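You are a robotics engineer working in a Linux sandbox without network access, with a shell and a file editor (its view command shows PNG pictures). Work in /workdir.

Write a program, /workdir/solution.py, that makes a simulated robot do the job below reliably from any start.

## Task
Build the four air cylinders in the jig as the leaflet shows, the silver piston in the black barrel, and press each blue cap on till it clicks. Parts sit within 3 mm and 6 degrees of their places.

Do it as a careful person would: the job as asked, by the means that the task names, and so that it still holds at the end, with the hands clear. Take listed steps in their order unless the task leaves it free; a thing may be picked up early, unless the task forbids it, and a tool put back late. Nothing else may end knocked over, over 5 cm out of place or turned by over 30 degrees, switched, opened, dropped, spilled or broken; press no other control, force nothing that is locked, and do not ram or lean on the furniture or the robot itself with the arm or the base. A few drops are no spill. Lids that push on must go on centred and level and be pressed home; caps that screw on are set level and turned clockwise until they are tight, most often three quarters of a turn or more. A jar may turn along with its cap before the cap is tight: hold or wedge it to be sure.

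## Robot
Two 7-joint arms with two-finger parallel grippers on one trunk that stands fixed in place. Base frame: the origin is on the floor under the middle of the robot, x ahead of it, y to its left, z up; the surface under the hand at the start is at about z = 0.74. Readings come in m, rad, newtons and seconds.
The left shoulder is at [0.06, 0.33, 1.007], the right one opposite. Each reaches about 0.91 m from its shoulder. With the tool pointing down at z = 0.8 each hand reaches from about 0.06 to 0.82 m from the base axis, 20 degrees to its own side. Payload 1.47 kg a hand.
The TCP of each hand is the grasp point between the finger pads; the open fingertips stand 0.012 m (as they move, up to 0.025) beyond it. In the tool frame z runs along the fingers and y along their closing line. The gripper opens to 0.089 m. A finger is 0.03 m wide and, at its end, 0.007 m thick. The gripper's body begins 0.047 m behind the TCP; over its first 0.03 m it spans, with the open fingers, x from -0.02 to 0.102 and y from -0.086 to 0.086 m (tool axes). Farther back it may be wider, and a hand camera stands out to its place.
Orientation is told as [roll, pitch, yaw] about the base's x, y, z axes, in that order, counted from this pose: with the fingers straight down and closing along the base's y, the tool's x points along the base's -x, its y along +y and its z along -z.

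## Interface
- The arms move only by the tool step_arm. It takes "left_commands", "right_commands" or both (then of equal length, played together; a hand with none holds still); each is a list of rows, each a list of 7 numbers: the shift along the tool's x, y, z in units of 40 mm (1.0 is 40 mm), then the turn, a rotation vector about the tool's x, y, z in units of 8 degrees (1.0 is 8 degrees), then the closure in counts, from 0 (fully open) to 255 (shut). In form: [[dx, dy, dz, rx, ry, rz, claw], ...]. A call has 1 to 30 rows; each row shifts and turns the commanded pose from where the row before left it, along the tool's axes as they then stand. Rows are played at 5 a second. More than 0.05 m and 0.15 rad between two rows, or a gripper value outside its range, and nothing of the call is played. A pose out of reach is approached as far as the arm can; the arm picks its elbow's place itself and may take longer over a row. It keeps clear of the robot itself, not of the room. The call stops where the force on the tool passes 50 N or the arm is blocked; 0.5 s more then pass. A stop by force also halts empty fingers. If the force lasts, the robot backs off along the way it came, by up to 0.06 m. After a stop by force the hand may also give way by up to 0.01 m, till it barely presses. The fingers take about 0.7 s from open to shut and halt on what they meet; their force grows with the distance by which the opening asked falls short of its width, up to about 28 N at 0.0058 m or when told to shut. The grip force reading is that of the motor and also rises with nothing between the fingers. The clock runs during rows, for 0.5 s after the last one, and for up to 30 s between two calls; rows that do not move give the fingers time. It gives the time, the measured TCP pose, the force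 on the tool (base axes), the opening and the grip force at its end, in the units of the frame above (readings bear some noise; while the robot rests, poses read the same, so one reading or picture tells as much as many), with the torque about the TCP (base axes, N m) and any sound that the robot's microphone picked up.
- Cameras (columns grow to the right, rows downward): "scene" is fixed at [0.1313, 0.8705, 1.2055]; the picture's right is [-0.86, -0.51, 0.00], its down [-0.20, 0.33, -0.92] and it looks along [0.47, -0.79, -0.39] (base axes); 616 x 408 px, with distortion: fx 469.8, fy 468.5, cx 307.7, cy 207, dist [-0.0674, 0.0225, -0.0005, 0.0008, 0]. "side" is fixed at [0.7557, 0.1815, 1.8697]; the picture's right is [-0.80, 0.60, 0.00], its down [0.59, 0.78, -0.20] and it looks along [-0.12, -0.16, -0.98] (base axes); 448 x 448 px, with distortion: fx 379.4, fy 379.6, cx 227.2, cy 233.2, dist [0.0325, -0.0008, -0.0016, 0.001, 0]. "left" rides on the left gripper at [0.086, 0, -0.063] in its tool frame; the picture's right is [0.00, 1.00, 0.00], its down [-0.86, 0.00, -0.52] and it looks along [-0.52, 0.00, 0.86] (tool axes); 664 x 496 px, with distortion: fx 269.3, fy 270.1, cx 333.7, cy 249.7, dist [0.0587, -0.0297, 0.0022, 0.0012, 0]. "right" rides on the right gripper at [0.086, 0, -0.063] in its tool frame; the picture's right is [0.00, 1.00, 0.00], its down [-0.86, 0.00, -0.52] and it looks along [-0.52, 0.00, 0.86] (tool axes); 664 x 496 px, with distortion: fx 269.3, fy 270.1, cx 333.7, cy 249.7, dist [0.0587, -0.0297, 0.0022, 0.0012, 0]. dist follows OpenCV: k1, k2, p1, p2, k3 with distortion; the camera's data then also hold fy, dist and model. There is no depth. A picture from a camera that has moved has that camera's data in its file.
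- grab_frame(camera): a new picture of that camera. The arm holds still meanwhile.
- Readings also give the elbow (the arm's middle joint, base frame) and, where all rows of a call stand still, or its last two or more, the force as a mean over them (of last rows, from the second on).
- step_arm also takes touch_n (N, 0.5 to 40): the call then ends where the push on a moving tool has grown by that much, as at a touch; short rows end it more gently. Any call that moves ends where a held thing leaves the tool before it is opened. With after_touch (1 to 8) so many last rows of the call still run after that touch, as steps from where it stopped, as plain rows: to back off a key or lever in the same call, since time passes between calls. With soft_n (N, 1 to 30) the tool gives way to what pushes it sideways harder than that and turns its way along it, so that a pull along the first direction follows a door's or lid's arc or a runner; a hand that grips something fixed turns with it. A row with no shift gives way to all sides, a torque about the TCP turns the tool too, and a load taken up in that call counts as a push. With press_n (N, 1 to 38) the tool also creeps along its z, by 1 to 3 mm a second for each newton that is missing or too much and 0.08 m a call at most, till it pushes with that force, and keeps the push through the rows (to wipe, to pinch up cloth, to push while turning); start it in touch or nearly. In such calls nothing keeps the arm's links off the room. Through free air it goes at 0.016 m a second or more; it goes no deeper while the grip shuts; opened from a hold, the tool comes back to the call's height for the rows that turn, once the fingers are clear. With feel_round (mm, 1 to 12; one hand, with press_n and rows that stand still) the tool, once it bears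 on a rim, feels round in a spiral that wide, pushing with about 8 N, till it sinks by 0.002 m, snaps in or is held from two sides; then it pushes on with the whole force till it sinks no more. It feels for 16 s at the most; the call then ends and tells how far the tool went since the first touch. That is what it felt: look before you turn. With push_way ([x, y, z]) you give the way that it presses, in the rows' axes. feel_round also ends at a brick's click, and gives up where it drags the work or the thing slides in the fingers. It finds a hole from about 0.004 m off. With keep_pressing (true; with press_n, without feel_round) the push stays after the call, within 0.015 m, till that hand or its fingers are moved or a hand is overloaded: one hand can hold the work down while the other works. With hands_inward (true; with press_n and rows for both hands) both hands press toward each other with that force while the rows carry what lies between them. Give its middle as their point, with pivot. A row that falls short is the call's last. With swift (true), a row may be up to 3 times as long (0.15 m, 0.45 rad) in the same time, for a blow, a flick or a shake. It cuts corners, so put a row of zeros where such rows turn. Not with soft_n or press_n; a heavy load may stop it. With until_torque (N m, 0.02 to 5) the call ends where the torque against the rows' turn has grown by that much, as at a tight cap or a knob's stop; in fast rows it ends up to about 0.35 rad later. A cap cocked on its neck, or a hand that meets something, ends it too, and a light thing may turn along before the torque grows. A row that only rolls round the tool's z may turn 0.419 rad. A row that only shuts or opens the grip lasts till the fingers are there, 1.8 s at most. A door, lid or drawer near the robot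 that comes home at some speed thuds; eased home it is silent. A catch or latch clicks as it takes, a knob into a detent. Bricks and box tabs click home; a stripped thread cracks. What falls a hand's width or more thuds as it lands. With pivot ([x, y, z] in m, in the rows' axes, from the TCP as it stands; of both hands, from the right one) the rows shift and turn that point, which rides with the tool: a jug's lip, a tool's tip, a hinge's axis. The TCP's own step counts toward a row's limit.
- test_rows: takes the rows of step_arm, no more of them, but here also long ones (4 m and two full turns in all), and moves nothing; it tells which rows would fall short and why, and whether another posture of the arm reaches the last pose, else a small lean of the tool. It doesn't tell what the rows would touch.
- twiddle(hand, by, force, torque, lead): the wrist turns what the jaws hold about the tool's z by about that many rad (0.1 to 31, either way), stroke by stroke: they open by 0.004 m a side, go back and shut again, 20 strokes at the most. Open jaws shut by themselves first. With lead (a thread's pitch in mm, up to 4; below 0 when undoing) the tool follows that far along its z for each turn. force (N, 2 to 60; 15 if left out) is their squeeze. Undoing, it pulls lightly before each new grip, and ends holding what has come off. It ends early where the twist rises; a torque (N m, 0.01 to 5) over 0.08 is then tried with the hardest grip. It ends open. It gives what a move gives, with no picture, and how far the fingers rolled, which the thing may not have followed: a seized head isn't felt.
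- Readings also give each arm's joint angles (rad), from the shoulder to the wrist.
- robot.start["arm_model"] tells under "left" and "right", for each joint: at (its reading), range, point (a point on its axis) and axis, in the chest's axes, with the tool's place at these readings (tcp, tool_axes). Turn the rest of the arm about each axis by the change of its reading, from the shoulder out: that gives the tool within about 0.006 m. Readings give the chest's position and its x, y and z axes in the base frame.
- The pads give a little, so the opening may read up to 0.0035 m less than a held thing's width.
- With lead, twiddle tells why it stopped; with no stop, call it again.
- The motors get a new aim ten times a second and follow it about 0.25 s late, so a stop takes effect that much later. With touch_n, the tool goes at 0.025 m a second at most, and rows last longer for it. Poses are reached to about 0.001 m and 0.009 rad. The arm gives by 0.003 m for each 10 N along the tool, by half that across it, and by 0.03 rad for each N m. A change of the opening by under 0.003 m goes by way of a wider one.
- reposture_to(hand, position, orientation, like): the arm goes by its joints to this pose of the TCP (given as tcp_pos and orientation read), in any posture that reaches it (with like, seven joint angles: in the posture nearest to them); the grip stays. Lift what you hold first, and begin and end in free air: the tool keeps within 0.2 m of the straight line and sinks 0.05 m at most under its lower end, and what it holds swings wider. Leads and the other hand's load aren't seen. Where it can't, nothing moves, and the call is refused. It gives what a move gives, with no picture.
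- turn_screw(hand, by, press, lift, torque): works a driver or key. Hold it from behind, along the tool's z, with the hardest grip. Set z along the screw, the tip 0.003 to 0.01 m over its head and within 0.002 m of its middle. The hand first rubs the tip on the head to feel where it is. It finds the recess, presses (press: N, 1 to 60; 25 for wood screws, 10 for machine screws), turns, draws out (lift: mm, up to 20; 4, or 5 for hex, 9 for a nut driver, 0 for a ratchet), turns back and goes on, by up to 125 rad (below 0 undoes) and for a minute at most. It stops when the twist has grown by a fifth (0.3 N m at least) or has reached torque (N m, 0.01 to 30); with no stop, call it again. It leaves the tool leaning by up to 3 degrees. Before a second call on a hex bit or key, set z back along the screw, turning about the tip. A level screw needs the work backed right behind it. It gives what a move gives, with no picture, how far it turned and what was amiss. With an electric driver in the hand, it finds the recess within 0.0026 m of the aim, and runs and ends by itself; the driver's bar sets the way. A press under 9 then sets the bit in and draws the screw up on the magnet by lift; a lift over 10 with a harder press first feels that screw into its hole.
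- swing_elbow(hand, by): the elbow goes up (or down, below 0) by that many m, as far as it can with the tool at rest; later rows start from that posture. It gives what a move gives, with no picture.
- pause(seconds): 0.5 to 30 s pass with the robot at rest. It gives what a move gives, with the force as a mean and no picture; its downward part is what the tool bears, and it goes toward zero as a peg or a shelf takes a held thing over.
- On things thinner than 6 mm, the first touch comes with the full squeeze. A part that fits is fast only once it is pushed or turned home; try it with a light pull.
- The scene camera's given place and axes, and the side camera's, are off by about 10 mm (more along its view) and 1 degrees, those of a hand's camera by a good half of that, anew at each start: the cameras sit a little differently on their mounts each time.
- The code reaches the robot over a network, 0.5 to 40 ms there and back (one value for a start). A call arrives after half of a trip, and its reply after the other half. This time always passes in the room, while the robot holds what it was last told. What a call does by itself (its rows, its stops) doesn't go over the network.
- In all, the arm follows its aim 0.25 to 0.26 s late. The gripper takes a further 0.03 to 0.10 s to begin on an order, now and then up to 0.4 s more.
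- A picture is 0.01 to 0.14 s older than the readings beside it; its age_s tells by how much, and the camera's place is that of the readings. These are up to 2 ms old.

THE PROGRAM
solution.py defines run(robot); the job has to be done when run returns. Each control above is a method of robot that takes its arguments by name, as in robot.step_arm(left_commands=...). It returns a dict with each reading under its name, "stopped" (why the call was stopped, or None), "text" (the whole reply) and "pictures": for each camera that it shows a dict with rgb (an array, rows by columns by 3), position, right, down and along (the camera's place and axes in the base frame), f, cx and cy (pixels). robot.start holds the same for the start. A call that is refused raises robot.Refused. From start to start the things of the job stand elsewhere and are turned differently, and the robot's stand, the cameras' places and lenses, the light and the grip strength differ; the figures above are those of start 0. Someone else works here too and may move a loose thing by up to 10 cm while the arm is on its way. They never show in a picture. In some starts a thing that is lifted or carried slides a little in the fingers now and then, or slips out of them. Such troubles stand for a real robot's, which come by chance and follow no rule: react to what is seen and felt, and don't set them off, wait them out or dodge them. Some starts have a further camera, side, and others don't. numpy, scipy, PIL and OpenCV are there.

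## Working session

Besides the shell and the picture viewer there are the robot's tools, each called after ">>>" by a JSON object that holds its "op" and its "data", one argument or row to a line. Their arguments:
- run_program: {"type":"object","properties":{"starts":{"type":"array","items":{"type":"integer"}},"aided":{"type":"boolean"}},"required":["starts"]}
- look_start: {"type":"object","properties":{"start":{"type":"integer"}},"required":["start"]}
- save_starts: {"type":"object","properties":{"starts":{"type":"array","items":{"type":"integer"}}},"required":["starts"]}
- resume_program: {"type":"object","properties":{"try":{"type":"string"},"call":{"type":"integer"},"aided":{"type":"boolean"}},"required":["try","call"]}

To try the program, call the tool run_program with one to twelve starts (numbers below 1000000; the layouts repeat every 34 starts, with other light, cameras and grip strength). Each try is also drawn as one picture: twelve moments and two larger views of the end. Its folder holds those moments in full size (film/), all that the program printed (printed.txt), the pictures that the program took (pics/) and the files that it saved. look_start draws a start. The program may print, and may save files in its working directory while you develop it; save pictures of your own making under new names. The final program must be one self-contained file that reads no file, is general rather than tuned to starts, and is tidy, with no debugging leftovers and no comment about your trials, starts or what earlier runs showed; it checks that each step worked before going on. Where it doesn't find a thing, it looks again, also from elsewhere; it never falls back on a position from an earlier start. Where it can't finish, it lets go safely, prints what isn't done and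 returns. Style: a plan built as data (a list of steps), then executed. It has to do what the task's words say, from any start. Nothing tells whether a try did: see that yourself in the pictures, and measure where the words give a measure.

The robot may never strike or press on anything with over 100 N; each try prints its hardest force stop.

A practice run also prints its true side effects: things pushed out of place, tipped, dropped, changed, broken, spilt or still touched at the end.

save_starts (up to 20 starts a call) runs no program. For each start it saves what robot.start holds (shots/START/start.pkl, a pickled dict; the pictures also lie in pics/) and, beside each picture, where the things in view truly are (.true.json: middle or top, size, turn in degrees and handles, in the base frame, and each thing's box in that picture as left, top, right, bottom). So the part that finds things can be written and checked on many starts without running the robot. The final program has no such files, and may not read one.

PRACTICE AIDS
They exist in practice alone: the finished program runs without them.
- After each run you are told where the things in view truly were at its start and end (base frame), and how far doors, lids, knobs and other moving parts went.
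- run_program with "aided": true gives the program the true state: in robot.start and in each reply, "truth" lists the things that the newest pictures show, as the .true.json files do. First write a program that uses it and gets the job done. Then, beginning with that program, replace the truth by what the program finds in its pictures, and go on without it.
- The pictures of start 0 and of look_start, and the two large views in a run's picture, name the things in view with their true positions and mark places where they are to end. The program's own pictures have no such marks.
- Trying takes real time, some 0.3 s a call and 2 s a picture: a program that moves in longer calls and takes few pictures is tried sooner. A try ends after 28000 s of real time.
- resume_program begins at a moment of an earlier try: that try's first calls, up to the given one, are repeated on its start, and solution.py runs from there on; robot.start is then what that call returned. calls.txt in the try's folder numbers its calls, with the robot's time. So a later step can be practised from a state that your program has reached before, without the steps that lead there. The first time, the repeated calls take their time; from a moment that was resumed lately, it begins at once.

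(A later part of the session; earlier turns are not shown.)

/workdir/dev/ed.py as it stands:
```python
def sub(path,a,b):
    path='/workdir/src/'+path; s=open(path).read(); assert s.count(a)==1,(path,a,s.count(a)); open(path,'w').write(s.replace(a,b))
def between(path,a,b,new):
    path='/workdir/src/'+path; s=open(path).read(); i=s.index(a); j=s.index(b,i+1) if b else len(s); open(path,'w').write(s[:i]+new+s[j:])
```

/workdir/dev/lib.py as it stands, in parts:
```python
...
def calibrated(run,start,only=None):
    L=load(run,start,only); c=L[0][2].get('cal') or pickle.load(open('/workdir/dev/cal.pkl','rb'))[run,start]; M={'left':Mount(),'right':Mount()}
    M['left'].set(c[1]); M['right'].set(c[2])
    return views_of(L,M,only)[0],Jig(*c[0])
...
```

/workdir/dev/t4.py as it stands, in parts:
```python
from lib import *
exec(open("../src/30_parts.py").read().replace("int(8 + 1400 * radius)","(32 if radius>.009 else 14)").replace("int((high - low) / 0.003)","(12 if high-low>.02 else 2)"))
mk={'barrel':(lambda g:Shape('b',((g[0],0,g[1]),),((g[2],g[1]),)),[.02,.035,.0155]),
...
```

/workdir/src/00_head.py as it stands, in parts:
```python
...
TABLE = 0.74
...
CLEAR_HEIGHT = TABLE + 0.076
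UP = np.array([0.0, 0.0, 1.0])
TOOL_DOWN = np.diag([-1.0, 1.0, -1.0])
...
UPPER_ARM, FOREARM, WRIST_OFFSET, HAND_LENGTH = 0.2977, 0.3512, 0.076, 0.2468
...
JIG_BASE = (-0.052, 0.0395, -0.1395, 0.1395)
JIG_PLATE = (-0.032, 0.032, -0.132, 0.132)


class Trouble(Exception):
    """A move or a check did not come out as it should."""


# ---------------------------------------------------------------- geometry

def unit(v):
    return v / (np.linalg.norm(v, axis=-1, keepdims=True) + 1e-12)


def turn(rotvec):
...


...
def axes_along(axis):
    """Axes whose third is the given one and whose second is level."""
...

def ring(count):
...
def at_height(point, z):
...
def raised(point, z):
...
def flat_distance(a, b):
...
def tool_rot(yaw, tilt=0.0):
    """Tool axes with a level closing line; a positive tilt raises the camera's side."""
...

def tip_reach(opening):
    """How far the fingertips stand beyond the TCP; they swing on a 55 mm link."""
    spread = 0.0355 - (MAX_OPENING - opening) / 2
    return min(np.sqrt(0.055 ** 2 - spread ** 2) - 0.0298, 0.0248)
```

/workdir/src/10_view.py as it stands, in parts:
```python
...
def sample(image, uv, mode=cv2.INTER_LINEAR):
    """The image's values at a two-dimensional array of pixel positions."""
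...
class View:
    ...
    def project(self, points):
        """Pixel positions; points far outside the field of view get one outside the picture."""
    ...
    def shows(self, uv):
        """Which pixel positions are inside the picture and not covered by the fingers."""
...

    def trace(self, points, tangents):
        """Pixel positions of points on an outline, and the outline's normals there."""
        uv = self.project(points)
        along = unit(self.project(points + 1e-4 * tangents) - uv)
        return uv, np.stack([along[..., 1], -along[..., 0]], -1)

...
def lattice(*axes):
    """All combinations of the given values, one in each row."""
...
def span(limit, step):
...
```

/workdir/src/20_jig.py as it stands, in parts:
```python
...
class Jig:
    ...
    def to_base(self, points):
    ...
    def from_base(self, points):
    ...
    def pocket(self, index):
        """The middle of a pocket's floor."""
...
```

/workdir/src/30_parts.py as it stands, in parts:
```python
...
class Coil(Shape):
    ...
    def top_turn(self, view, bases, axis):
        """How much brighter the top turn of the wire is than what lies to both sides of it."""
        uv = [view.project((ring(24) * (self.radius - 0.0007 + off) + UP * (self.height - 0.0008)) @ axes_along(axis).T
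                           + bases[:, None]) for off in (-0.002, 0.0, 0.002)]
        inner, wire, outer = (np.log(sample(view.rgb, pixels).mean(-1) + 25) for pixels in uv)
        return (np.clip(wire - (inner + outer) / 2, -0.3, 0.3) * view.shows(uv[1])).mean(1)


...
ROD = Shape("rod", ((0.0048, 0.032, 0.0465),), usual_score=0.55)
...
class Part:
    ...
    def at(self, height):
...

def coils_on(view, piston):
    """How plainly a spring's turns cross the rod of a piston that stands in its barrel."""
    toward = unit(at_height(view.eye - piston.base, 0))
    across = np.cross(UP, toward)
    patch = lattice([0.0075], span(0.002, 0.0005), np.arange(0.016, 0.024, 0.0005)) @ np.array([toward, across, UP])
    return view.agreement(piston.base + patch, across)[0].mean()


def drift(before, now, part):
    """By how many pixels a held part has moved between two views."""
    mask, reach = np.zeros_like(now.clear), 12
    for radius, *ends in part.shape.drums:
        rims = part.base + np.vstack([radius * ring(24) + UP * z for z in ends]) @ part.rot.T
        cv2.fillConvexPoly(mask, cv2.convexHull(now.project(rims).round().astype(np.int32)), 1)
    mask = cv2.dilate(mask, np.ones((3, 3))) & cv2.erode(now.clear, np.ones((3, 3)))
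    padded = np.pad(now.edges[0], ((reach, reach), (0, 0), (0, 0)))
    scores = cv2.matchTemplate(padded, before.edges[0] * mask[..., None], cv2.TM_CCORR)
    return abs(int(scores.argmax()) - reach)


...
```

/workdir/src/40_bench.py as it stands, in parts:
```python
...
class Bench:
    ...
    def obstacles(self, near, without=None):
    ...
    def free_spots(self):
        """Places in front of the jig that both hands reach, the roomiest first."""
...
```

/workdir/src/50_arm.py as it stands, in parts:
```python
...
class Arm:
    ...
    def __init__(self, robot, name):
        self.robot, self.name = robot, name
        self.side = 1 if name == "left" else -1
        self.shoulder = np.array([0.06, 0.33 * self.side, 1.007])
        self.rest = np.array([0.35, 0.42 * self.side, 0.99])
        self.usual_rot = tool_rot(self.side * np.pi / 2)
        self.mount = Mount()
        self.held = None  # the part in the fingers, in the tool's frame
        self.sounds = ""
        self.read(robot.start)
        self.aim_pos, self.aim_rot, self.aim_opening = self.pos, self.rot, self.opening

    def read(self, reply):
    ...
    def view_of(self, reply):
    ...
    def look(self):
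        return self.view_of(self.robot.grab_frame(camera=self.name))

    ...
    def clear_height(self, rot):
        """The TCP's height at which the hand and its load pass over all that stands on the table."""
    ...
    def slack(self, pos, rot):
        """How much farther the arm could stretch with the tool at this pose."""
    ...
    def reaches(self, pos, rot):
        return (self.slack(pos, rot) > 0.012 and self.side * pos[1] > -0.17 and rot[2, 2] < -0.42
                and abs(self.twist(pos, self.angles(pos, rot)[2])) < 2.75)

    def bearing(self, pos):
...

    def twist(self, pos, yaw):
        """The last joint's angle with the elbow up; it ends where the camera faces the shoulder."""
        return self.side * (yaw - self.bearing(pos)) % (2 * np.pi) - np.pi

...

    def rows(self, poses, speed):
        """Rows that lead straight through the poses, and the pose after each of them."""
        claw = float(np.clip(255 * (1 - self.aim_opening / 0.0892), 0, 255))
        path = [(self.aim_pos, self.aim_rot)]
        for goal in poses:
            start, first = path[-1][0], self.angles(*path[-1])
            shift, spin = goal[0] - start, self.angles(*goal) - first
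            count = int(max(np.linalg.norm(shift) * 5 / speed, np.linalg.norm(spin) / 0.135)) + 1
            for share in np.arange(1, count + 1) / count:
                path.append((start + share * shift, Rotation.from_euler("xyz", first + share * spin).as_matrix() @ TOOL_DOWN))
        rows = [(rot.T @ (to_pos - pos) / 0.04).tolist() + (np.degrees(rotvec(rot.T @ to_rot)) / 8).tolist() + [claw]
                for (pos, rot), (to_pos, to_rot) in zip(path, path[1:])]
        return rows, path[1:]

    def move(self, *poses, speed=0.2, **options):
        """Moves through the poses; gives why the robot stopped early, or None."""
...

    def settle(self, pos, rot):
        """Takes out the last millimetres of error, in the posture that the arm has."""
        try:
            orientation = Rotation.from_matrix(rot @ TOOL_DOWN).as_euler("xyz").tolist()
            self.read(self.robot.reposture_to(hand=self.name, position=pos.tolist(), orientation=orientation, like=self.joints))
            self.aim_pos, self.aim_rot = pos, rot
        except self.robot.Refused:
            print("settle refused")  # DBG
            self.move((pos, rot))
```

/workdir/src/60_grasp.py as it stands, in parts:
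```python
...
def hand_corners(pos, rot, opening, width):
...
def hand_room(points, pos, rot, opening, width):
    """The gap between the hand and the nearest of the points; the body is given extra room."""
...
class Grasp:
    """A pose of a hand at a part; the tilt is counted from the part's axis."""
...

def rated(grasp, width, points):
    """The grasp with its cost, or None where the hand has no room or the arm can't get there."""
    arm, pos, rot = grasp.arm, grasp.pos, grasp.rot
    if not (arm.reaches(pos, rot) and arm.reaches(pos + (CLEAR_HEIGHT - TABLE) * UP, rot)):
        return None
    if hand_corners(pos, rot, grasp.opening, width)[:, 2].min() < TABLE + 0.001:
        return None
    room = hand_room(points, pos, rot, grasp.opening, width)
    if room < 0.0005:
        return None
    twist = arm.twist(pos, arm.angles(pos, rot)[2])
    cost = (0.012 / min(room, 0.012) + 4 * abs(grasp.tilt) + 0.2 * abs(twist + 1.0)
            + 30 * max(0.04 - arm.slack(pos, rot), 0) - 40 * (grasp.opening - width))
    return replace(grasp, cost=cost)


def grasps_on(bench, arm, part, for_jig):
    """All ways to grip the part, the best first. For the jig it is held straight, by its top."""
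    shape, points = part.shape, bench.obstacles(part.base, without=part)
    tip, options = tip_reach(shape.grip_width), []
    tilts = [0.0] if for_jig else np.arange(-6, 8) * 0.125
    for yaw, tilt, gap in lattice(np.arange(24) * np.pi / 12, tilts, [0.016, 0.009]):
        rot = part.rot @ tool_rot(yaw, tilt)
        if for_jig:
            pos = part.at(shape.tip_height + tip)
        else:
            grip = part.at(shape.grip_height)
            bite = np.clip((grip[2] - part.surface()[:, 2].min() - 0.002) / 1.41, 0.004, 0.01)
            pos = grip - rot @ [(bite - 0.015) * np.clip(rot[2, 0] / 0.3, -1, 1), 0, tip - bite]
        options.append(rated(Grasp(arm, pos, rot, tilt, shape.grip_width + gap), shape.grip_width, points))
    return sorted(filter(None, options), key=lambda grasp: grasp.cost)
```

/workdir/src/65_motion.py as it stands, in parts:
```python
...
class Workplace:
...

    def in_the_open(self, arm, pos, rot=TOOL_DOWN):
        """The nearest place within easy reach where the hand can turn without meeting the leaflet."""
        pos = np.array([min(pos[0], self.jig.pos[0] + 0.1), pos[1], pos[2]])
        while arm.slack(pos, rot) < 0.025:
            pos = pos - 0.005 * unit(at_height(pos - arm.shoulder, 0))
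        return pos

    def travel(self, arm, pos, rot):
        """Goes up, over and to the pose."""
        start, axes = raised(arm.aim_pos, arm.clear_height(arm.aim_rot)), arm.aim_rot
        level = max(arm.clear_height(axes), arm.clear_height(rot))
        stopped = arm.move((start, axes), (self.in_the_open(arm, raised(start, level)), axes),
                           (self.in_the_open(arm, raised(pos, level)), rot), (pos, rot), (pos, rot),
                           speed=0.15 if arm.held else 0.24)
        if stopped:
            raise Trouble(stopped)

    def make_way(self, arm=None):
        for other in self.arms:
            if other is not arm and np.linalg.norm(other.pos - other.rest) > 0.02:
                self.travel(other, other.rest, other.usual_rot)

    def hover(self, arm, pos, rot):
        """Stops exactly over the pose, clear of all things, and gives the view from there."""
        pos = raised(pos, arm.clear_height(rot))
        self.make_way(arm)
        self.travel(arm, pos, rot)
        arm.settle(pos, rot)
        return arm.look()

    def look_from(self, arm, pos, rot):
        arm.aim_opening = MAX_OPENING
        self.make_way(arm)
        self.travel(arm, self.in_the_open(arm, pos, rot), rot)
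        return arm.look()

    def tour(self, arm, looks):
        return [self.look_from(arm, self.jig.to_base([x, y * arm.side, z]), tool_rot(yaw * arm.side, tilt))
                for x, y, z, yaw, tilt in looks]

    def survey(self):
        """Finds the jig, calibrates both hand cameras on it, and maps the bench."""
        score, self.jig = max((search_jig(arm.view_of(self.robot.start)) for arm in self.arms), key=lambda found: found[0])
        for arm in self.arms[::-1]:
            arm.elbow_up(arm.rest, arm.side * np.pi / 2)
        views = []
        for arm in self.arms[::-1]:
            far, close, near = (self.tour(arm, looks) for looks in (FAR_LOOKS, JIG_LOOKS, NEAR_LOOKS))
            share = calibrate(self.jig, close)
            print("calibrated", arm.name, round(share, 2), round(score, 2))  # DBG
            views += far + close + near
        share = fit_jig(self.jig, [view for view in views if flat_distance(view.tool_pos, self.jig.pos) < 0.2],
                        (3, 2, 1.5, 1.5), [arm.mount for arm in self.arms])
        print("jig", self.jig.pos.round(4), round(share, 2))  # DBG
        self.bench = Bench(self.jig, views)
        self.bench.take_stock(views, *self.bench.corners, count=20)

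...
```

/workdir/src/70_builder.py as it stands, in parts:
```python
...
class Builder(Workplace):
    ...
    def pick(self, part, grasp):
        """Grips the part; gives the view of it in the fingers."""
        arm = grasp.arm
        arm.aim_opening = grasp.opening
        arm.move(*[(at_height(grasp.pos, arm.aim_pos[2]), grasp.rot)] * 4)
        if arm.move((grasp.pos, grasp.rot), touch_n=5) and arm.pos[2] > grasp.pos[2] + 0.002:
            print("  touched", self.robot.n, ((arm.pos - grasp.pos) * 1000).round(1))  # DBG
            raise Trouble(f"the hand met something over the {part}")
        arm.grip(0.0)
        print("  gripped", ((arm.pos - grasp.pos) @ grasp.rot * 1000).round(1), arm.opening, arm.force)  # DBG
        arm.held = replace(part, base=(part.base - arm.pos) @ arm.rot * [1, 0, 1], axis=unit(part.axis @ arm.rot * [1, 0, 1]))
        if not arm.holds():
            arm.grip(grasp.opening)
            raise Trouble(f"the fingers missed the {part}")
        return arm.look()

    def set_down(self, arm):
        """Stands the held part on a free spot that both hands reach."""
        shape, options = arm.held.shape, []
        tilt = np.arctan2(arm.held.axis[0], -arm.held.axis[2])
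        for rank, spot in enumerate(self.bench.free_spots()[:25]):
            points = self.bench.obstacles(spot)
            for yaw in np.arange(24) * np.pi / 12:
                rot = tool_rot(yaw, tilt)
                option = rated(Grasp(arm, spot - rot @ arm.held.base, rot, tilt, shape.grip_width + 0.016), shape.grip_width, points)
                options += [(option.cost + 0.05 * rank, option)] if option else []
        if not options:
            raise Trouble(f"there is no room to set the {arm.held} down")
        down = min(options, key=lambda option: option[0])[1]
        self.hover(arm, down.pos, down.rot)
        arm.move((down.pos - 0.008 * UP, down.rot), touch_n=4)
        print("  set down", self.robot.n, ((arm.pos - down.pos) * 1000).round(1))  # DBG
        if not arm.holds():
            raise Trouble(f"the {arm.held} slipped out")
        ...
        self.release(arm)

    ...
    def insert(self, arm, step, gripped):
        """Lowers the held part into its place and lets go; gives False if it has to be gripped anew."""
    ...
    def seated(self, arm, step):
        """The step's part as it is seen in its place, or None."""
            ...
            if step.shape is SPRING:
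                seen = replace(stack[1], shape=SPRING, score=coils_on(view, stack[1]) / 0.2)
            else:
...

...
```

View /tmp/a.png

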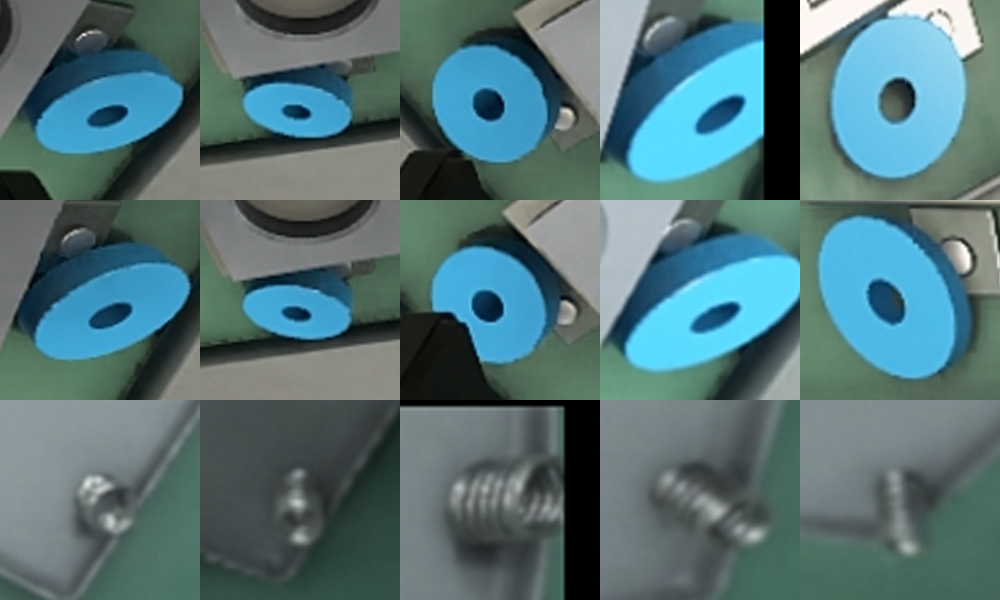

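```bash
cd /workdir/dev; cp -r ../src /tmp/src_v8; cp -r ../src ../dev/src_v8; cat > /tmp/e.py <<'EOF'
import sys; sys.path.insert(0,'/workdir/dev')
from ed import *
between('30_parts.py','def coils_on','def drift','''def spring_on(view, piston):
    """How plainly a spring's top turn crosses the rod of a piston that stands in its barrel (0 to 1)."""
    toward = unit(at_height(view.eye - piston.base, 0))
    arc = np.array([turn(UP * angle) @ toward for angle in span(1.2, 0.15)])
    middles = piston.base + lattice(span(0.0021, 0.0003), span(0.0021, 0.0003), [0.0243])[:, None]
    inner, wire, outer = (view.brightness(middles + radius * arc) for radius in (0.006, 0.0075, 0.009))
    ridge = np.clip(wire - (inner + outer) / 2, -0.3, 0.3).mean(1).max()
    rod = view.brightness(piston.at(np.arange(0.01, 0.03, 0.001)[:, None, None]) + ROD.radius * arc[5:-5]).mean(1)
    return (ridge + min(np.abs(rod[4:] - rod[:-4]).max(), 0.3)) / 0.55


''')
sub('30_parts.py','''        uv = [view.project((ring(24) * (self.radius - 0.0007 + off) + UP * (self.height - 0.0008)) @ axes_along(axis).T
                           + bases[:, None]) for off in (-0.002, 0.0, 0.002)]
        inner, wire, outer = (np.log(sample(view.rgb, pixels).mean(-1) + 25) for pixels in uv)
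        return (np.clip(wire - (inner + outer) / 2, -0.3, 0.3) * view.shows(uv[1])).mean(1)
''','''        rings = [(ring(24) * (self.radius - 0.0007 + off) + UP * (self.height - 0.0008)) @ axes_along(axis).T
                 + bases[:, None] for off in (-0.002, 0.0, 0.002)]
        inner, wire, outer = map(view.brightness, rings)
        return (np.clip(wire - (inner + outer) / 2, -0.3, 0.3) * view.shows(view.project(rings[1]))).mean(1)
''')
sub('10_view.py','''    def trace(self''','''    def brightness(self, points):
        return np.log(sample(self.rgb, self.project(points)).mean(-1) + 25)

    def trace(self''')
sub('70_builder.py','coils_on(view, stack[1]) / 0.2','spring_on(view, stack[1])')
sub('00_head.py','''JIG_PLATE = (-0.032, 0.032, -0.132, 0.132)
''','''JIG_PLATE = (-0.032, 0.032, -0.132, 0.132)
WALL_Y = -0.65  # the bench ends at a wall on the right
''')
# arms
sub('50_arm.py','''        self.rest = np.array([0.35, 0.42 * self.side, 0.99])
''','''        self.rest = np.array([0.35, 0.42 * self.side, 0.99])
        self.overreach = 0.17  # how far it may go across the robot's middle
''')
sub('50_arm.py','self.side * pos[1] > -0.17','self.side * pos[1] > -self.overreach')
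sub('50_arm.py','''        return self.view_of(self.robot.grab_frame(camera=self.name))''','''        reply = self.robot.grab_frame(camera=self.name)
        self.sounds += str(reply.get("heard", ""))
        return self.view_of(reply)''')
between('50_arm.py','    def twist','    def rows','''    def twist(self, pos, rot):
        """The last joint's angle with the elbow up; it ends where the camera faces the shoulder."""
        return self.side * (orientation(rot)[2] - self.bearing(pos)) % (2 * np.pi) - np.pi

    def yaw(self, pos, twist):
        return self.bearing(pos) + self.side * (twist + np.pi)

    def angles(self, pos, rot):
        """Roll, tilt and yaw of a pose, the yaw counted so that it never crosses the joint's end."""
        return np.r_[orientation(rot)[:2], self.yaw(pos, self.twist(pos, rot))]

    def repose(self, pos, rot, like):
        """Goes by the joints, which is exact; where the robot refuses that, it goes by rows."""
        try:
            reply = self.read(self.robot.reposture_to(hand=self.name, position=pos.tolist(), like=list(map(float, like)),
                                                      orientation=orientation(rot).tolist()))
        except self.robot.Refused:
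            print("repose refused")  # DBG
            return self.move((pos, rot))
        self.aim_pos, self.aim_rot = (self.pos, self.rot) if reply["stopped"] else (pos, rot)
        return reply["stopped"]

    def elbow_up(self, pos, twist):
        """Goes to a pose with the tool straight down and the elbow on top, away from the wall."""
        across, rise = flat_distance(pos, self.shoulder) - WRIST_OFFSET, pos[2] + HAND_LENGTH - self.shoulder[2]
        far = min(np.hypot(across, rise), UPPER_ARM + FOREARM - 0.001)
        slope = np.arctan2(rise, across) + np.arccos((UPPER_ARM ** 2 + far ** 2 - FOREARM ** 2) / (2 * UPPER_ARM * far))
        bent = np.arccos((far ** 2 - UPPER_ARM ** 2 - FOREARM ** 2) / (2 * UPPER_ARM * FOREARM))
        shoulder, elbow = np.pi / 2 - slope - 0.177, bent + 0.4
        like = [-self.side * self.bearing(pos), shoulder, 0, elbow, 0, np.pi - shoulder - elbow, twist]
        return self.repose(pos, tool_rot(self.yaw(pos, twist)), like)

''')
sub('50_arm.py','abs(self.twist(pos, self.angles(pos, rot)[2])) < 2.75','abs(self.twist(pos, rot)) < 2.75')
between('50_arm.py','''
    def settle''',None,'''

''')
sub('00_head.py','''def tip_reach''','''def orientation(rot):
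    """Roll, pitch and yaw of tool axes, as the robot counts them."""
    return Rotation.from_matrix(rot @ TOOL_DOWN).as_euler("xyz")


def tip_reach''')
sub('00_head.py','''    """A move or a check did not come out as it should."""
''','''    """A move or a check did not come out as it should."""


def expect_done(stopped):
    if stopped:
        raise Trouble(stopped)
''')
between('60_grasp.py','def rated','def grasps_on','''def rated(bench, grasp, width, points):
    """The grasp with its cost, or None where the hand has no room or the arm can't get there."""
    arm, pos, rot = grasp.arm, grasp.pos, grasp.rot
    if not (arm.reaches(pos, rot) and arm.reaches(pos + (CLEAR_HEIGHT - TABLE) * UP, rot)):
        return None
    _, rightmost, lowest = bench.jig.from_base(hand_corners(pos, rot, grasp.opening, width)).min(0)
    if lowest < 0.001 or rightmost < WALL_Y + 0.015:
        return None
    room = hand_room(points, pos, rot, grasp.opening, width)
    if room < 0.0005:
        return None
    cost = (0.012 / min(room, 0.012) + 4 * abs(grasp.tilt) + 0.2 * abs(arm.twist(pos, rot) + 1.0)
            + 30 * max(0.04 - arm.slack(pos, rot), 0) - 40 * (grasp.opening - width))
    return replace(grasp, cost=grasp.cost + cost)


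''')
sub('60_grasp.py','rated(Grasp(','rated(bench, Grasp(')
between('65_motion.py','    def in_the_open','    def look_from','''    def in_the_open(self, arm, pos, rot=TOOL_DOWN):
        """The nearest place within easy reach where the hand can turn without meeting leaflet or wall."""
        pos = np.array([min(pos[0], self.jig.pos[0] + 0.1), max(pos[1], self.jig.pos[1] + WALL_Y + 0.16), pos[2]])
        while arm.slack(pos, rot) < 0.025:
            pos = pos - 0.005 * unit(at_height(pos - arm.shoulder, 0))
        return pos

    def detour(self, start, end):
        """Places by which a load passes beside the jig on its way to or from a pocket."""
        ends = self.jig.from_base(np.array([start, end]))
        over = (np.abs(ends[:, :2]) < (0.04, JIG_BASE[3])).all(1)
        if over.sum() != 1:
            return []
        ends[:, 0] = 0.08 if ends[~over, 0] > 0.04 else -0.09
        ends[:, 1] = np.clip(ends[:, 1], -0.17, 0.17)
        return list(self.jig.to_base(ends))

    def travel(self, arm, pos, rot):
        """Goes up, over and to the pose; a wide turn is left to the last joint, so that the elbow stays up."""
        start, axes = raised(arm.aim_pos, arm.clear_height(arm.aim_rot)), arm.aim_rot
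        level, speed = max(map(arm.clear_height, (axes, rot, TOOL_DOWN))), 0.15 if arm.held else 0.24
        leave, arrive = (self.in_the_open(arm, raised(point, level)) for point in (start, pos))
        poses, twist = [(start, axes), (leave, axes)], arm.twist(arrive, rot)
        if abs(twist - arm.twist(leave, axes)) > 1.2 or arm.joints[2] < -0.13:
            leave = self.in_the_open(arm, leave + 0.01 * UP)
            expect_done(arm.move(*poses, (leave, tool_rot(orientation(axes)[2])), speed=speed))
            expect_done(arm.elbow_up(leave, np.clip(twist, -2.9, 2.9)))
            poses = []
        way = self.detour(leave, arrive) if arm.held else []
        poses += [(place, tool_rot(arm.yaw(place, twist))) for place in (self.in_the_open(arm, place) for place in way)]
        expect_done(arm.move(*poses, (arrive, rot), (pos, rot), (pos, rot), speed=speed))

    def make_way(self, arm=None):
        for other in self.arms:
            if other is not arm and np.linalg.norm(other.pos - other.rest) > 0.02:
                self.travel(other, other.rest, other.usual_rot)

    def hover(self, arm, pos, rot):
        """Stops exactly over the pose, clear of all things, and gives the view from there."""
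        pos = raised(pos, arm.clear_height(rot))
        self.make_way(arm)
        self.travel(arm, pos, rot)
        expect_done(arm.repose(pos, rot, arm.joints))
        return arm.look()

''')
sub('65_motion.py','''        for arm in self.arms[::-1]:
            arm.elbow_up(arm.rest, arm.side * np.pi / 2)
''','''        left, right = self.arms
        right.rest[1] = max(right.rest[1], self.jig.pos[1] + WALL_Y + 0.18)
        left.overreach = -right.rest[1] - 0.25
        for arm in (right, left):
            expect_done(arm.elbow_up(arm.rest, arm.twist(arm.rest, arm.usual_rot)))
''')
sub('70_builder.py','arm.move((grasp.pos, grasp.rot), touch_n=5)','arm.move((grasp.pos, grasp.rot), speed=0.025, touch_n=5)')
between('70_builder.py','        for rank, spot in enumerate(self.bench.free_spots','        self.hover(arm, down.pos','''        for rank, spot in enumerate(self.bench.free_spots()[:25]):
            points = self.bench.obstacles(spot)
            for yaw in np.arange(24) * np.pi / 12:
                rot, opening = tool_rot(yaw, tilt), shape.grip_width + 0.016
                lowest = hand_corners(0 * UP, rot, opening, shape.grip_width)[:, 2].min()
                pos = raised(spot - rot @ arm.held.base, spot[2] + 0.0015 - lowest)
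                options.append(rated(self.bench, Grasp(arm, pos, rot, tilt, opening, 0.05 * rank), shape.grip_width, points))
        if not any(options):
            raise Trouble(f"there is no room to set the {arm.held} down")
        down = min(filter(None, options), key=lambda option: option.cost)
''')
sub('70_builder.py','arm.move((down.pos - 0.008 * UP, down.rot), touch_n=4)','arm.move((down.pos - 0.008 * UP, down.rot), speed=0.025, touch_n=4)')
EOF
python3 /tmp/e.py && ./build.sh tail.py; grep -h -E "press|down.*snap" ../runs/008*/printed.txt | head -40; grep -h "gripped" ../runs/008_start{4,27}/printed.txt | cut -c1-40 | paste - - -
```

```text
1328 solution.py
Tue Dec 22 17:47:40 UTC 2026
  down 361 True [0.9 0.1 0.1] [-0.4 -0.6 -0.3] snap
  down 266 True [-0.5  0.8 -0.2] [-2.1  1.2  0. ] snap
  down 283 True [0.5 0.1 0. ] [ 0.1 -0.4 -0.1] snap
  down 299 True [0.8 0.1 0.1] [-0.5 -1.2  0.1] snap
  down 316 True [ 0.3 -0.4 -0.2] [ 0.5 -0.5  0.5] snap
  press 428 8 [ 0.3 -0.5  2.1] [-0.4  0.4  1.5] snap
  down 486 True [ 0.9 -1.1 -0.4] [ 0.2 -0.3 -0.1] snap
  down 330 True [ 0.   0.1 -0. ] [ 0.2  0.5 -0.6] snap
  down 347 True [-0.4 -0.3  0.3] [-0.4 -1.1 -0.3] snap
  down 364 True [-0.2  0.9  0.1] [-0.6  1.6 -0.7] snap
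  down 381 True [-0.3 -0.7  0.4] [0.  0.2 0.4] snap
  down 328 True [-0.8 -0.8  0.2] [ 0.1 -0.5  0.4] snap
  down 513 True [-0.8 -0.2 -0.3] [-0.1  0.  -0.5] snap
  down 460 True [-0.4 -0.7  0.1] [0.5 0.2 1.2] snap
  down 477 True [0.3 1.1 0.4] [ 0.3  0.3 -1.2] snap
  down 314 True [0.3 0.5 0.5] [ 0.4  0.  -0.1] snap
  gripped [-0.2  0.3 -1. ] 0.0397 [-0.2 	  gripped [ 0.5  1.  -0.2] 0.04 [-0.4  0	  gripped [-0.5 -1.3  0.1] 0.0395 [-0.3 
  gripped [ 1.6 -0.5 -0.6] 0.0394 [ 0.3 	  gripped [1.  2.  0.2] 0.0396 [-0.6 -0.	  gripped [ 0.8 -0.1 -2.6] 0.01 [-0.8 -0
  gripped [-0.8 -0.7  0. ] 0.0098 [0.  0	  gripped [-0.1 -0.  -0.2] 0.0099 [ 0.6 	  gripped [-2.1 -0.1 -1.6] 0.01 [ 0.  -0
  gripped [-0.3 -0.7 -0.3] 0.01 [ 0.2 -0	  gripped [-0.3  0.2  1.4] 0.0094 [-0.1 	  gripped [-0.8 -1.4  1.6] 0.0169 [-0.1 
  gripped [0.2 1.  0.3] 0.0169 [0.1 0.  	  gripped [ 1.5 -2.1 -2.4] 0.0167 [-0.6 	  gripped [ 1.3 -0.2  0.5] 0.0164 [-0.1 
  gripped [-0.8  0.9  0.7] 0.0164 [-1.2 	  gripped [ 0.4 -0.3  1. ] 0.0165 [0. 0.	  gripped [-1.4 -1.   0.5] 0.0397 [-0.7 
  gripped [1.7 0.6 0.9] 0.0388 [ 0.2 -0.	  gripped [ 1.5 -0.1 -0.6] 0.0397 [0.1 0	  gripped [1.  0.6 0.1] 0.0395 [ 0.2 -0.
  gripped [-0.9 -0.   0.2] 0.0399 [-0.3 	  gripped [-0.3 -0.3 -0.3] 0.0394 [ 0.4 	  gripped [-0.9  0.8 -0.5] 0.04 [ 0.1  0
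  gripped [-0.5 -0.1 -0.3] 0.0401 [ 0.3 	  gripped [ 0.2 -0.7 -0.5] 0.0102 [ 0.  	  gripped [ 0.1 -0.2  0.2] 0.01 [-0.3 -0
  gripped [ 0.1 -0.7 -0.3] 0.0101 [-0.4 	  gripped [ 0.2  0.8 -0.6] 0.0103 [-0.1 	  gripped [-1.   0.5 -0.3] 0.0164 [-0.2 
  gripped [-1.3  0.  -1.5] 0.0172 [ 0.2 	  gripped [ 0.6  0.6 -0.7] 0.0168 [ 0.1 	  gripped [-0.1 -0.6 -0.6] 0.0164 [ 0.4 
  gripped [ 0.3  0.9 -0.3] 0.0165 [ 0.7 	  gripped [ 0.1 -0.   0.4] 0.0401 [ 0.5 	  gripped [ 1.1 -0.5  0.2] 0.0394 [-0.6 
  gripped [ 0.6  0.2 -0.3] 0.0401 [-0.2 	  gripped [-0.5 -0.1 -0.7] 0.0396 [ 0.1 	
```

>>> {"op": "run_program", "data": {
  "starts": [8,9,10,11,13,14,15,17,18,19,2,21]
}}

```text
start 8: the program ran to its end; ended at 614 s after 379 calls; force stops 0; side effects: none; picture: runs/009_start8/film.png
truly, at the start (base frame, m): cylinder barrel middle [0.613, 0.098, 0.761], turned 166.0 degrees; piston rod middle [0.707, -0.091, 0.764], turned -104.0 degrees; return spring middle [0.722, -0.025, 0.75], turned -63.0 degrees; cylinder barrel middle [0.444, -0.219, 0.757], turned 152.0 degrees; piston rod middle [0.626, -0.078, 0.764], turned 174.0 degrees; return spring middle [0.543, -0.492, 0.754], turned -63.0 degrees; cylinder barrel middle [0.678, 0.153, 0.761], turned -135.0 degrees; piston rod middle [0.651, -0.503, 0.768], turned 58.0 degrees; return spring middle [0.374, 0.117, 0.75], turned 60.0 degrees; cylinder barrel middle [0.646, -0.319, 0.757], turned -128.0 degrees; piston rod middle [0.665, 0.067, 0.768], turned -89.0 degrees; return spring middle [0.651, -0.247, 0.75], turned -128.0 degrees; end cap middle [0.786, 0.295, 0.746], turned 150.0 degrees; end cap middle [0.732, -0.2, 0.746], turned -166.0 degrees; end cap middle [0.751, 0.028, 0.746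], turned 9.0 degrees; end cap middle [0.368, -0.157, 0.746], turned 71.0 degrees
truly, at the end (base frame, m): cylinder barrel middle [0.569, -0.051, 0.769], turned 150.0 degrees; piston rod middle [0.569, -0.248, 0.781], turned -90.0 degrees; return spring middle [0.569, -0.248, 0.773], turned -30.0 degrees; cylinder barrel middle [0.569, -0.117, 0.769], turned 167.0 degrees; piston rod middle [0.569, -0.05, 0.781], turned -171.0 degrees; return spring middle [0.569, -0.183, 0.773], turned -17.0 degrees; cylinder barrel middle [0.568, -0.184, 0.769], turned -178.0 degrees; piston rod middle [0.569, -0.184, 0.781], turned 104.0 degrees; return spring middle [0.569, -0.051, 0.773], turned 47.0 degrees; cylinder barrel middle [0.569, -0.249, 0.769], turned -98.0 degrees; piston rod middle [0.569, -0.117, 0.781], turned -104.0 degrees; return spring middle [0.569, -0.117, 0.773], turned -94.0 degrees; end cap middle [0.568, -0.184, 0.79], turned 45.0 degrees; end cap middle [0.569, -0.117, 0.79], turned 149.0 degrees; end cap middle [0.569, -0.249, 0.79], turned 70.0 degrees; end cap middle [0.569, -0.051, 0.79], turned 72.0 degrees
ue cap blue [0.53 1.16 1.54] 1.01 [0.3 0.7 0. ] tilt 0.125 cost 1.5
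  gripped [-0.3 -0.5 -0.6] 0.0381 [ 0.8  0.1 -0.1]
  set down 326 [-0.1 -0.4 -0.2]
 hover 332 right blue cap blue [0.79 1.53 1.92] 1.11 [-0.3  0.   0. ] tilt 0.0 cost 0.4
  gripped [-0.1 -0.1  0.7] 0.0384 [-0.5  0.5 -0.1]
  in hand 339 0 0.0384
  down 341 True [-0.4  0.4  0. ] [-0.8  0.7 -0.9] snap
  seated 345 0.95 blue [ 0. -1. 31.]
blue cap in pocket 4 550.2
 hover 349 left blue cap blue [0.63 1.42 1.86] 1.09 [ 0.  -0.3  0. ] tilt -0.375 cost 2.2
  gripped [0.1 0.2 0.5] 0.0398 [ 0.3 -0.4 -0.1]
  set down 359 [-0.  -0.3 -0.1]
 hover 365 right blue cap blue [0.79 1.41 1.77] 1.1 [ 0.3 -0.3  0. ] tilt 0.0 cost 0.4
  gripped [-0.2  0.3  0.4] 0.0389 [-0.2 -0.5  0.1]
  in hand 372 0 0.0389
  down 374 True [-0.2 -0.2  0.1] [-1.6  0.  -0.8] snap
  seated 378 0.91 blue [ 0.3  0.3 31. ]
All four cylinders are built.
                                                                                                                                                                                                                                                                                                                                                                                                                                                                                                                                                                                                                                                                                                                                                                                                                                                                                                                                                                                                                                                                                                                                                                                                                                                                                                                                                                                                                                                                                                                                                                                                                                            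                      379 614.2

start 9: the program ran to its end; ended at 616 s after 385 calls; force stops 0; side effects: none; picture: runs/009_start9/film.png
truly, at the start (base frame, m): cylinder barrel middle [0.535, 0.398, 0.757], turned 173.0 degrees; piston rod middle [0.426, -0.539, 0.764], turned 48.0 degrees; return spring middle [0.517, 0.278, 0.754], turned 67.0 degrees; cylinder barrel middle [0.536, -0.501, 0.761], turned 58.0 degrees; piston rod middle [0.673, -0.043, 0.764], turned -145.0 degrees; return spring middle [0.532, -0.44, 0.754], turned 173.0 degrees; cylinder barrel middle [0.422, 0.137, 0.757], turned 178.0 degrees; piston rod middle [0.665, -0.242, 0.764], turned -177.0 degrees; return spring middle [0.635, 0.052, 0.75], turned -157.0 degrees; cylinder barrel middle [0.668, -0.603, 0.757], turned 130.0 degrees; piston rod middle [0.76, 0.375, 0.764], turned -117.0 degrees; return spring middle [0.429, -0.195, 0.75], turned 65.0 degrees; end cap middle [0.765, 0.294, 0.746], turned 81.0 degrees; end cap middle [0.829, -0.383, 0.746], turned 71.0 degrees; end cap middle [0.555, 0.187, 0.75], turned 121.0 degrees; end cap middle [0.66, -0.109, 0.746], turned 91.0 degrees
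truly, at the end (base frame, m): cylinder barrel middle [0.568, 0.0, 0.769], turned 127.0 degrees; piston rod middle [0.569, -0.066, 0.781], turned 106.0 degrees; return spring middle [0.57, -0.196, 0.773], turned -57.0 degrees; cylinder barrel middle [0.569, -0.067, 0.769], turned 103.0 degrees; piston rod middle [0.568, 0.0, 0.781], turned -130.0 degrees; cylinder barrel middle [0.569, -0.133, 0.769], turned 165.0 degrees; piston rod middle [0.57, -0.133, 0.781], turned -146.0 degrees; cylinder barrel middle [0.569, -0.198, 0.769], turned -169.0 degrees; piston rod middle [0.569, -0.198, 0.781], turned 124.0 degrees; end cap middle [0.569, -0.133, 0.79], turned -10.0 degrees; end cap middle [0.569, -0.198, 0.79], turned 163.0 degrees; end cap middle [0.568, 0.0, 0.79], turned 121.0 degrees; end cap middle [0.569, -0.067, 0.79], turned 151.0 degrees; kitting tray middle [0.618, -0.41, 0.746], turned -90.0 degrees; kitting tray middle [0.618, 0.21, 0.746], turned -90.0 degrees
[-0.8 -0.4  1. ]
  in hand 327 0 0.04
  down 329 True [-0.9 -0.4 -0.1] [-0.9 -0.2 -0.5] snap
  seated 333 0.94 blue [ 1.  0. 31.]
blue cap in pocket 3 521.4
 hover 339 left blue cap blue [0.85 1.88 2.64] 1.04 [-0.7  0.7  0. ] tilt 0.0 cost 1.2
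  gripped [-0.4 -0.2  0.5] 0.039 [ 0.6 -0.4 -0.2]
  in hand 346 0 0.039
  down 348 True [-1.  -0.  -0.2] [-2.6  0.5  0.4] snap
  seated 352 0.86 blue [ 1.   0.7 31. ]
blue cap in pocket 4 555.0
 hover 358 right blue cap blue [0.41 1.01 1.41] 1.0 [-1.  0.  0.] tilt 0.375 cost 2.2
  gripped [-0.3 -0.  -0.8] 0.0393 [-0.7  0.3  0.6]
  set down 366 [-0.1 -0.1 -0.4]
 hover 371 right blue cap blue [0.73 1.3  1.75] 1.1 [0.3 0.  0. ] tilt 0.0 cost 0.4
  gripped [-0.  -0.1 -0.1] 0.039 [-0.2 -0.4 -0.4]
  in hand 378 0 0.039
  down 380 True [-0.5 -0.1  0.2] [-0.4 -0.5  0.2] snap
  seated 384 0.97 blue [ 0.7  0.7 31. ]
All four cylinders are built.
                                                                                                                                                                                                                                                                                                                                                                                                                                                                                                                                                                                                                                                                                                                                                                                                                                                                                                                                                                                                                                                                                                                                                                                                                                                                                                                                                                                                                                                                                                                                                                                                                                                                  385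 615.8

start 10: the program ran to its end; ended at 543 s after 340 calls; force stops 0; side effects: none; picture: runs/009_start10/film.png
truly, at the start (base frame, m): cylinder barrel middle [0.688, 0.199, 0.761], turned 30.0 degrees; piston rod middle [0.65, 0.092, 0.764], turned -145.0 degrees; return spring middle [0.721, 0.025, 0.75], turned 109.0 degrees; cylinder barrel middle [0.729, -0.045, 0.757], turned 19.0 degrees; piston rod middle [0.552, 0.286, 0.768], turned -86.0 degrees; return spring middle [0.67, -0.093, 0.75], turned -170.0 degrees; cylinder barrel middle [0.718, 0.111, 0.757], turned -156.0 degrees; piston rod middle [0.468, -0.265, 0.768], turned 158.0 degrees; return spring middle [0.681, 0.473, 0.75], turned 152.0 degrees; cylinder barrel middle [0.601, -0.3, 0.761], turned -141.0 degrees; piston rod middle [0.356, 0.042, 0.764], turned -81.0 degrees; return spring middle [0.675, -0.149, 0.75], turned -66.0 degrees; end cap middle [0.411, 0.299, 0.746], turned 44.0 degrees; end cap middle [0.434, 0.023, 0.746], turned 36.0 degrees; end cap middle [0.615, 0.491, 0.746], turned -150.0 degrees; end cap middle [0.449, -0.078, 0.746], turned 7.0 degrees
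truly, at the end (base frame, m): cylinder barrel middle [0.569, -0.098, 0.769], turned 31.0 degrees; piston rod middle [0.568, 0.1, 0.781], turned -160.0 degrees; return spring middle [0.569, -0.098, 0.773], turned 97.0 degrees; cylinder barrel middle [0.568, 0.034, 0.769], turned 62.0 degrees; piston rod middle [0.569, -0.098, 0.781], turned -117.0 degrees; return spring middle [0.569, 0.033, 0.773], turned -166.0 degrees; cylinder barrel middle [0.569, -0.033, 0.769], turned -171.0 degrees; piston rod middle [0.57, -0.033, 0.781], turned -172.0 degrees; return spring middle [0.569, 0.1, 0.773], turned 107.0 degrees; cylinder barrel middle [0.568, 0.1, 0.769], turned -112.0 degrees; piston rod middle [0.569, 0.034, 0.781], turned -65.0 degrees; return spring middle [0.57, -0.032, 0.773], turned -49.0 degrees; end cap middle [0.569, -0.033, 0.79], turned 15.0 degrees; end cap middle [0.568, 0.1, 0.79], turned 21.0 degrees; end cap middle [0.569, -0.098, 0.79], turned 165.0 degrees; end cap middle [0.568, 0.034, 0.79], turned 8.0 degrees
0.99 blue [-0.3  0.4 31. ]
blue cap in pocket 2 460.6
 hover 293 right blue cap blue [0.67 1.39 1.85] 1.1 [0.  0.3 0. ] tilt 0.0 cost 0.4
  gripped [0.2 0.4 0.4] 0.0395 [-0.6  0.4 -0.2]
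  in hand 300 0 0.0395
  down 302 True [-0.4 -0.5  0.1] [-0.7  0.3 -1.3] snap
  seated 306 0.95 blue [ 0.3  0.3 31. ]
blue cap in pocket 3 483.6
 hover 310 left blue cap blue [0.68 1.33 1.77] 1.09 [0. 0. 0.] tilt 0.0 cost 0.4
  gripped [ 0.4 -0.  -0.5] 0.0388 [-0.1  0.  -0.7]
  in hand 317 0 0.0388
  down 319 True [-0.6 -0.1  0. ] [-1.3 -0.3 -0.1] snap
  seated 323 0.92 blue [ 1.  0. 31.]
blue cap in pocket 4 511.8
 hover 326 left blue cap blue [0.64 1.23 1.62] 1.08 [-0.3 -0.3  0. ] tilt 0.0 cost 0.4
  gripped [-1.2  0.2  0.4] 0.0383 [0.3 0.2 0. ]
  in hand 333 0 0.0383
  down 335 True [-0.6 -0.7  0.3] [-1.9 -2.  -1. ] snap
  seated 339 0.92 blue [ 1.   0.7 31. ]
All four cylinders are built.
                                                                                                                                                                                                                                                                                                                                                                                                                                                                                                                                                                                                                                                                                                                                                                                                                                                                                                                                                                                                                                                                                                                                                                                                                                                                                                                                                                                                                                                                                                                                                                                                                                                                  340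 543.1

start 11: the program ran to its end; ended at 621 s after 386 calls; force stops 0; side effects: none; picture: runs/009_start11/film.png
truly, at the start (base frame, m): cylinder barrel middle [0.51, 0.535, 0.757], turned -87.0 degrees; piston rod middle [0.64, -0.456, 0.764], turned 167.0 degrees; return spring middle [0.59, 0.402, 0.754], turned 170.0 degrees; cylinder barrel middle [0.78, -0.391, 0.757], turned 13.0 degrees; piston rod middle [0.521, 0.365, 0.768], turned -12.0 degrees; return spring middle [0.759, 0.154, 0.75], turned 170.0 degrees; cylinder barrel middle [0.823, 0.322, 0.757], turned 20.0 degrees; piston rod middle [0.541, -0.164, 0.768], turned 69.0 degrees; return spring middle [0.667, 0.329, 0.754], turned 147.0 degrees; cylinder barrel middle [0.565, -0.335, 0.761], turned -134.0 degrees; piston rod middle [0.689, 0.194, 0.764], turned -19.0 degrees; return spring middle [0.653, -0.059, 0.75], turned 114.0 degrees; end cap middle [0.423, 0.454, 0.746], turned 124.0 degrees; end cap middle [0.716, -0.07, 0.746], turned 167.0 degrees; end cap middle [0.694, 0.053, 0.746], turned 36.0 degrees; end cap middle [0.416, -0.247, 0.746], turned 20.0 degrees
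truly, at the end (base frame, m): cylinder barrel middle [0.569, 0.149, 0.769], turned -147.0 degrees; piston rod middle [0.569, -0.048, 0.781], turned -148.0 degrees; return spring middle [0.569, 0.083, 0.773], turned 129.0 degrees; cylinder barrel middle [0.568, 0.084, 0.769], turned 88.0 degrees; piston rod middle [0.568, 0.084, 0.781], turned -41.0 degrees; return spring middle [0.57, -0.049, 0.773], turned -151.0 degrees; cylinder barrel middle [0.569, 0.017, 0.769], turned -55.0 degrees; piston rod middle [0.569, 0.017, 0.781], turned 83.0 degrees; return spring middle [0.57, 0.149, 0.773], turned 126.0 degrees; cylinder barrel middle [0.569, -0.049, 0.769], turned -120.0 degrees; piston rod middle [0.57, 0.149, 0.781], turned -34.0 degrees; return spring middle [0.569, 0.017, 0.773], turned 168.0 degrees; end cap middle [0.569, 0.017, 0.79], turned 78.0 degrees; end cap middle [0.569, -0.049, 0.79], turned 180.0 degrees; end cap middle [0.569, 0.149, 0.79], turned 20.0 degrees; end cap middle [0.568, 0.084, 0.79], turned 36.0 degrees
r 332 right blue cap blue [0.59 1.56 2.23] 1.1 [ 0.  -0.7  0. ] tilt 0.0 cost 0.4
  gripped [ 0.2 -0.4  0.3] 0.0396 [1.3 0.1 0.5]
  in hand 339 0 0.0396
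  down 341 True [ 0.3 -0.3  0.3] [-0.4 -1.4 -0.6] snap
  seated 345 0.94 blue [ 0.  0. 31.]
blue cap in pocket 3 552.4
 hover 349 left blue cap blue [0.63 1.32 1.8 ] 1.12 [-0.3  0.   0. ] tilt 0.0 cost 0.4
  gripped [-0.3 -0.4  1.4] 0.0393 [ 0.5 -0.2 -0.1]
  in hand 356 0 0.0393
  down 358 True [-0.1 -0.2  0.8] [ 0.2 -0.7 -0.2] snap
  seated 362 0.91 blue [ 0.3  0.7 31. ]
blue cap in pocket 4 581.9
 hover 366 right blue cap blue [0.56 1.5  2.15] 1.09 [-0.3  0.   0. ] tilt 0.0 cost 1.0
  gripped [0.9 0.9 0.3] 0.0398 [-0.7 -0.5 -0.3]
  in hand 373 0 0.0398
  down 375 True [ 0.1 -0.   1.9] [-0.8 -1.   0.3] 
  seated 379 0.95 blue [ 1.  -0.7 31. ]
  press 383 8 [ 0.1 -0.1  1.1] [ 0.2  0.2 -0.5] snap
All four cylinders are built.
                                                                                                                                                                                                                                                                                                                                                                                                                                                                                                                                                                                                                                                                                                                                                                                                                                                                                                                                                                                                                                                                                                                                                                                                                                                                                                                                                                                                                                                                                                                                                                                                                                                                  386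 620.6

start 13: the program ran to its end; ended at 578 s after 358 calls; force stops 0; side effects: none; picture: runs/009_start13/film.png
truly, at the start (base frame, m): cylinder barrel middle [0.635, 0.322, 0.761], turned -80.0 degrees; piston rod middle [0.546, -0.369, 0.768], turned -28.0 degrees; return spring middle [0.665, 0.075, 0.75], turned 33.0 degrees; cylinder barrel middle [0.36, -0.313, 0.757], turned 88.0 degrees; piston rod middle [0.405, 0.286, 0.764], turned -126.0 degrees; return spring middle [0.471, -0.12, 0.75], turned -135.0 degrees; cylinder barrel middle [0.442, 0.369, 0.757], turned -137.0 degrees; piston rod middle [0.679, -0.024, 0.764], turned 80.0 degrees; return spring middle [0.465, -0.015, 0.75], turned -165.0 degrees; cylinder barrel middle [0.376, -0.081, 0.757], turned -57.0 degrees; piston rod middle [0.839, 0.234, 0.764], turned -69.0 degrees; return spring middle [0.708, -0.066, 0.75], turned -71.0 degrees; end cap middle [0.533, 0.217, 0.75], turned -92.0 degrees; end cap middle [0.662, -0.16, 0.746], turned 155.0 degrees; end cap middle [0.392, 0.064, 0.746], turned -133.0 degrees; end cap middle [0.796, -0.479, 0.746], turned -6.0 degrees
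truly, at the end (base frame, m): cylinder barrel middle [0.568, -0.15, 0.769], turned -110.0 degrees; piston rod middle [0.569, -0.016, 0.781], turned 2.0 degrees; return spring middle [0.569, 0.048, 0.773], turned 18.0 degrees; cylinder barrel middle [0.569, -0.016, 0.769], turned 122.0 degrees; piston rod middle [0.569, 0.048, 0.781], turned -156.0 degrees; return spring middle [0.566, -0.084, 0.773], turned -132.0 degrees; cylinder barrel middle [0.567, -0.083, 0.769], turned 177.0 degrees; piston rod middle [0.567, -0.083, 0.781], turned 80.0 degrees; return spring middle [0.569, -0.016, 0.773], turned -159.0 degrees; cylinder barrel middle [0.568, 0.048, 0.769], turned -43.0 degrees; piston rod middle [0.568, -0.15, 0.781], turned -144.0 degrees; return spring middle [0.567, -0.149, 0.773], turned -51.0 degrees; end cap middle [0.567, -0.083, 0.79], turned 178.0 degrees; end cap middle [0.569, -0.016, 0.79], turned -161.0 degrees; end cap middle [0.568, 0.048, 0.79], turned -149.0 degrees; end cap middle [0.568, -0.15, 0.79], turned 106.0 degrees
ipped [-0.3 -0.6  0.3] 0.0398 [-0.2 -0.2  0.2]
  in hand 306 0 0.0398
  down 308 True [-0.6 -0.7  0.1] [-0.6  0.4  1.7] snap
  seated 312 0.89 blue [-0.4  0.3 31. ]
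blue cap in pocket 4 496.2
 hover 318 right blue cap blue [0.54 1.27 1.79] 1.04 [-0.3  0.   0. ] tilt 0.25 cost 1.9
  gripped [ 0.2  0.3 -1.1] 0.0396 [-0.2  0.2  0.5]
blue cap in pocket 4: stopped in row 27 (right hand): the held thing left the tool; the commanded pose is now the measured one
  at 323 [ 0.4009 -0.0488  0.8497] 0.0 
  looked around 338 [ 0.401 -0.052  0.825]
found blue cap [ 0.4701 -0.1646  0.74  ] 1.08 [0.7  1.77 2.11]
 hover 344 left blue cap blue [0.53 1.43 1.97] 1.07 [0.  0.7 0. ] tilt 0.0 cost 0.5
  gripped [-0.9 -0.6  0.2] 0.0387 [ 0.4 -0.8  0.3]
  in hand 351 0 0.0387
  down 353 True [-0.2 -0.7 -0. ] [-0.6  0.7 -0.4] snap
  seated 357 0.89 blue [ 0.  -0.6 31. ]
All four cylinders are built.
                                                                                                                                                                                                                                                                                                                                                                                                                                                                                                                                                                                                                                                                                                                                                                                                                                                                                                                                                                                                                                                                                                                                                                                                                                                                                                                                                                                                                                                                                                                                                                                                                                                                  358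 577.5

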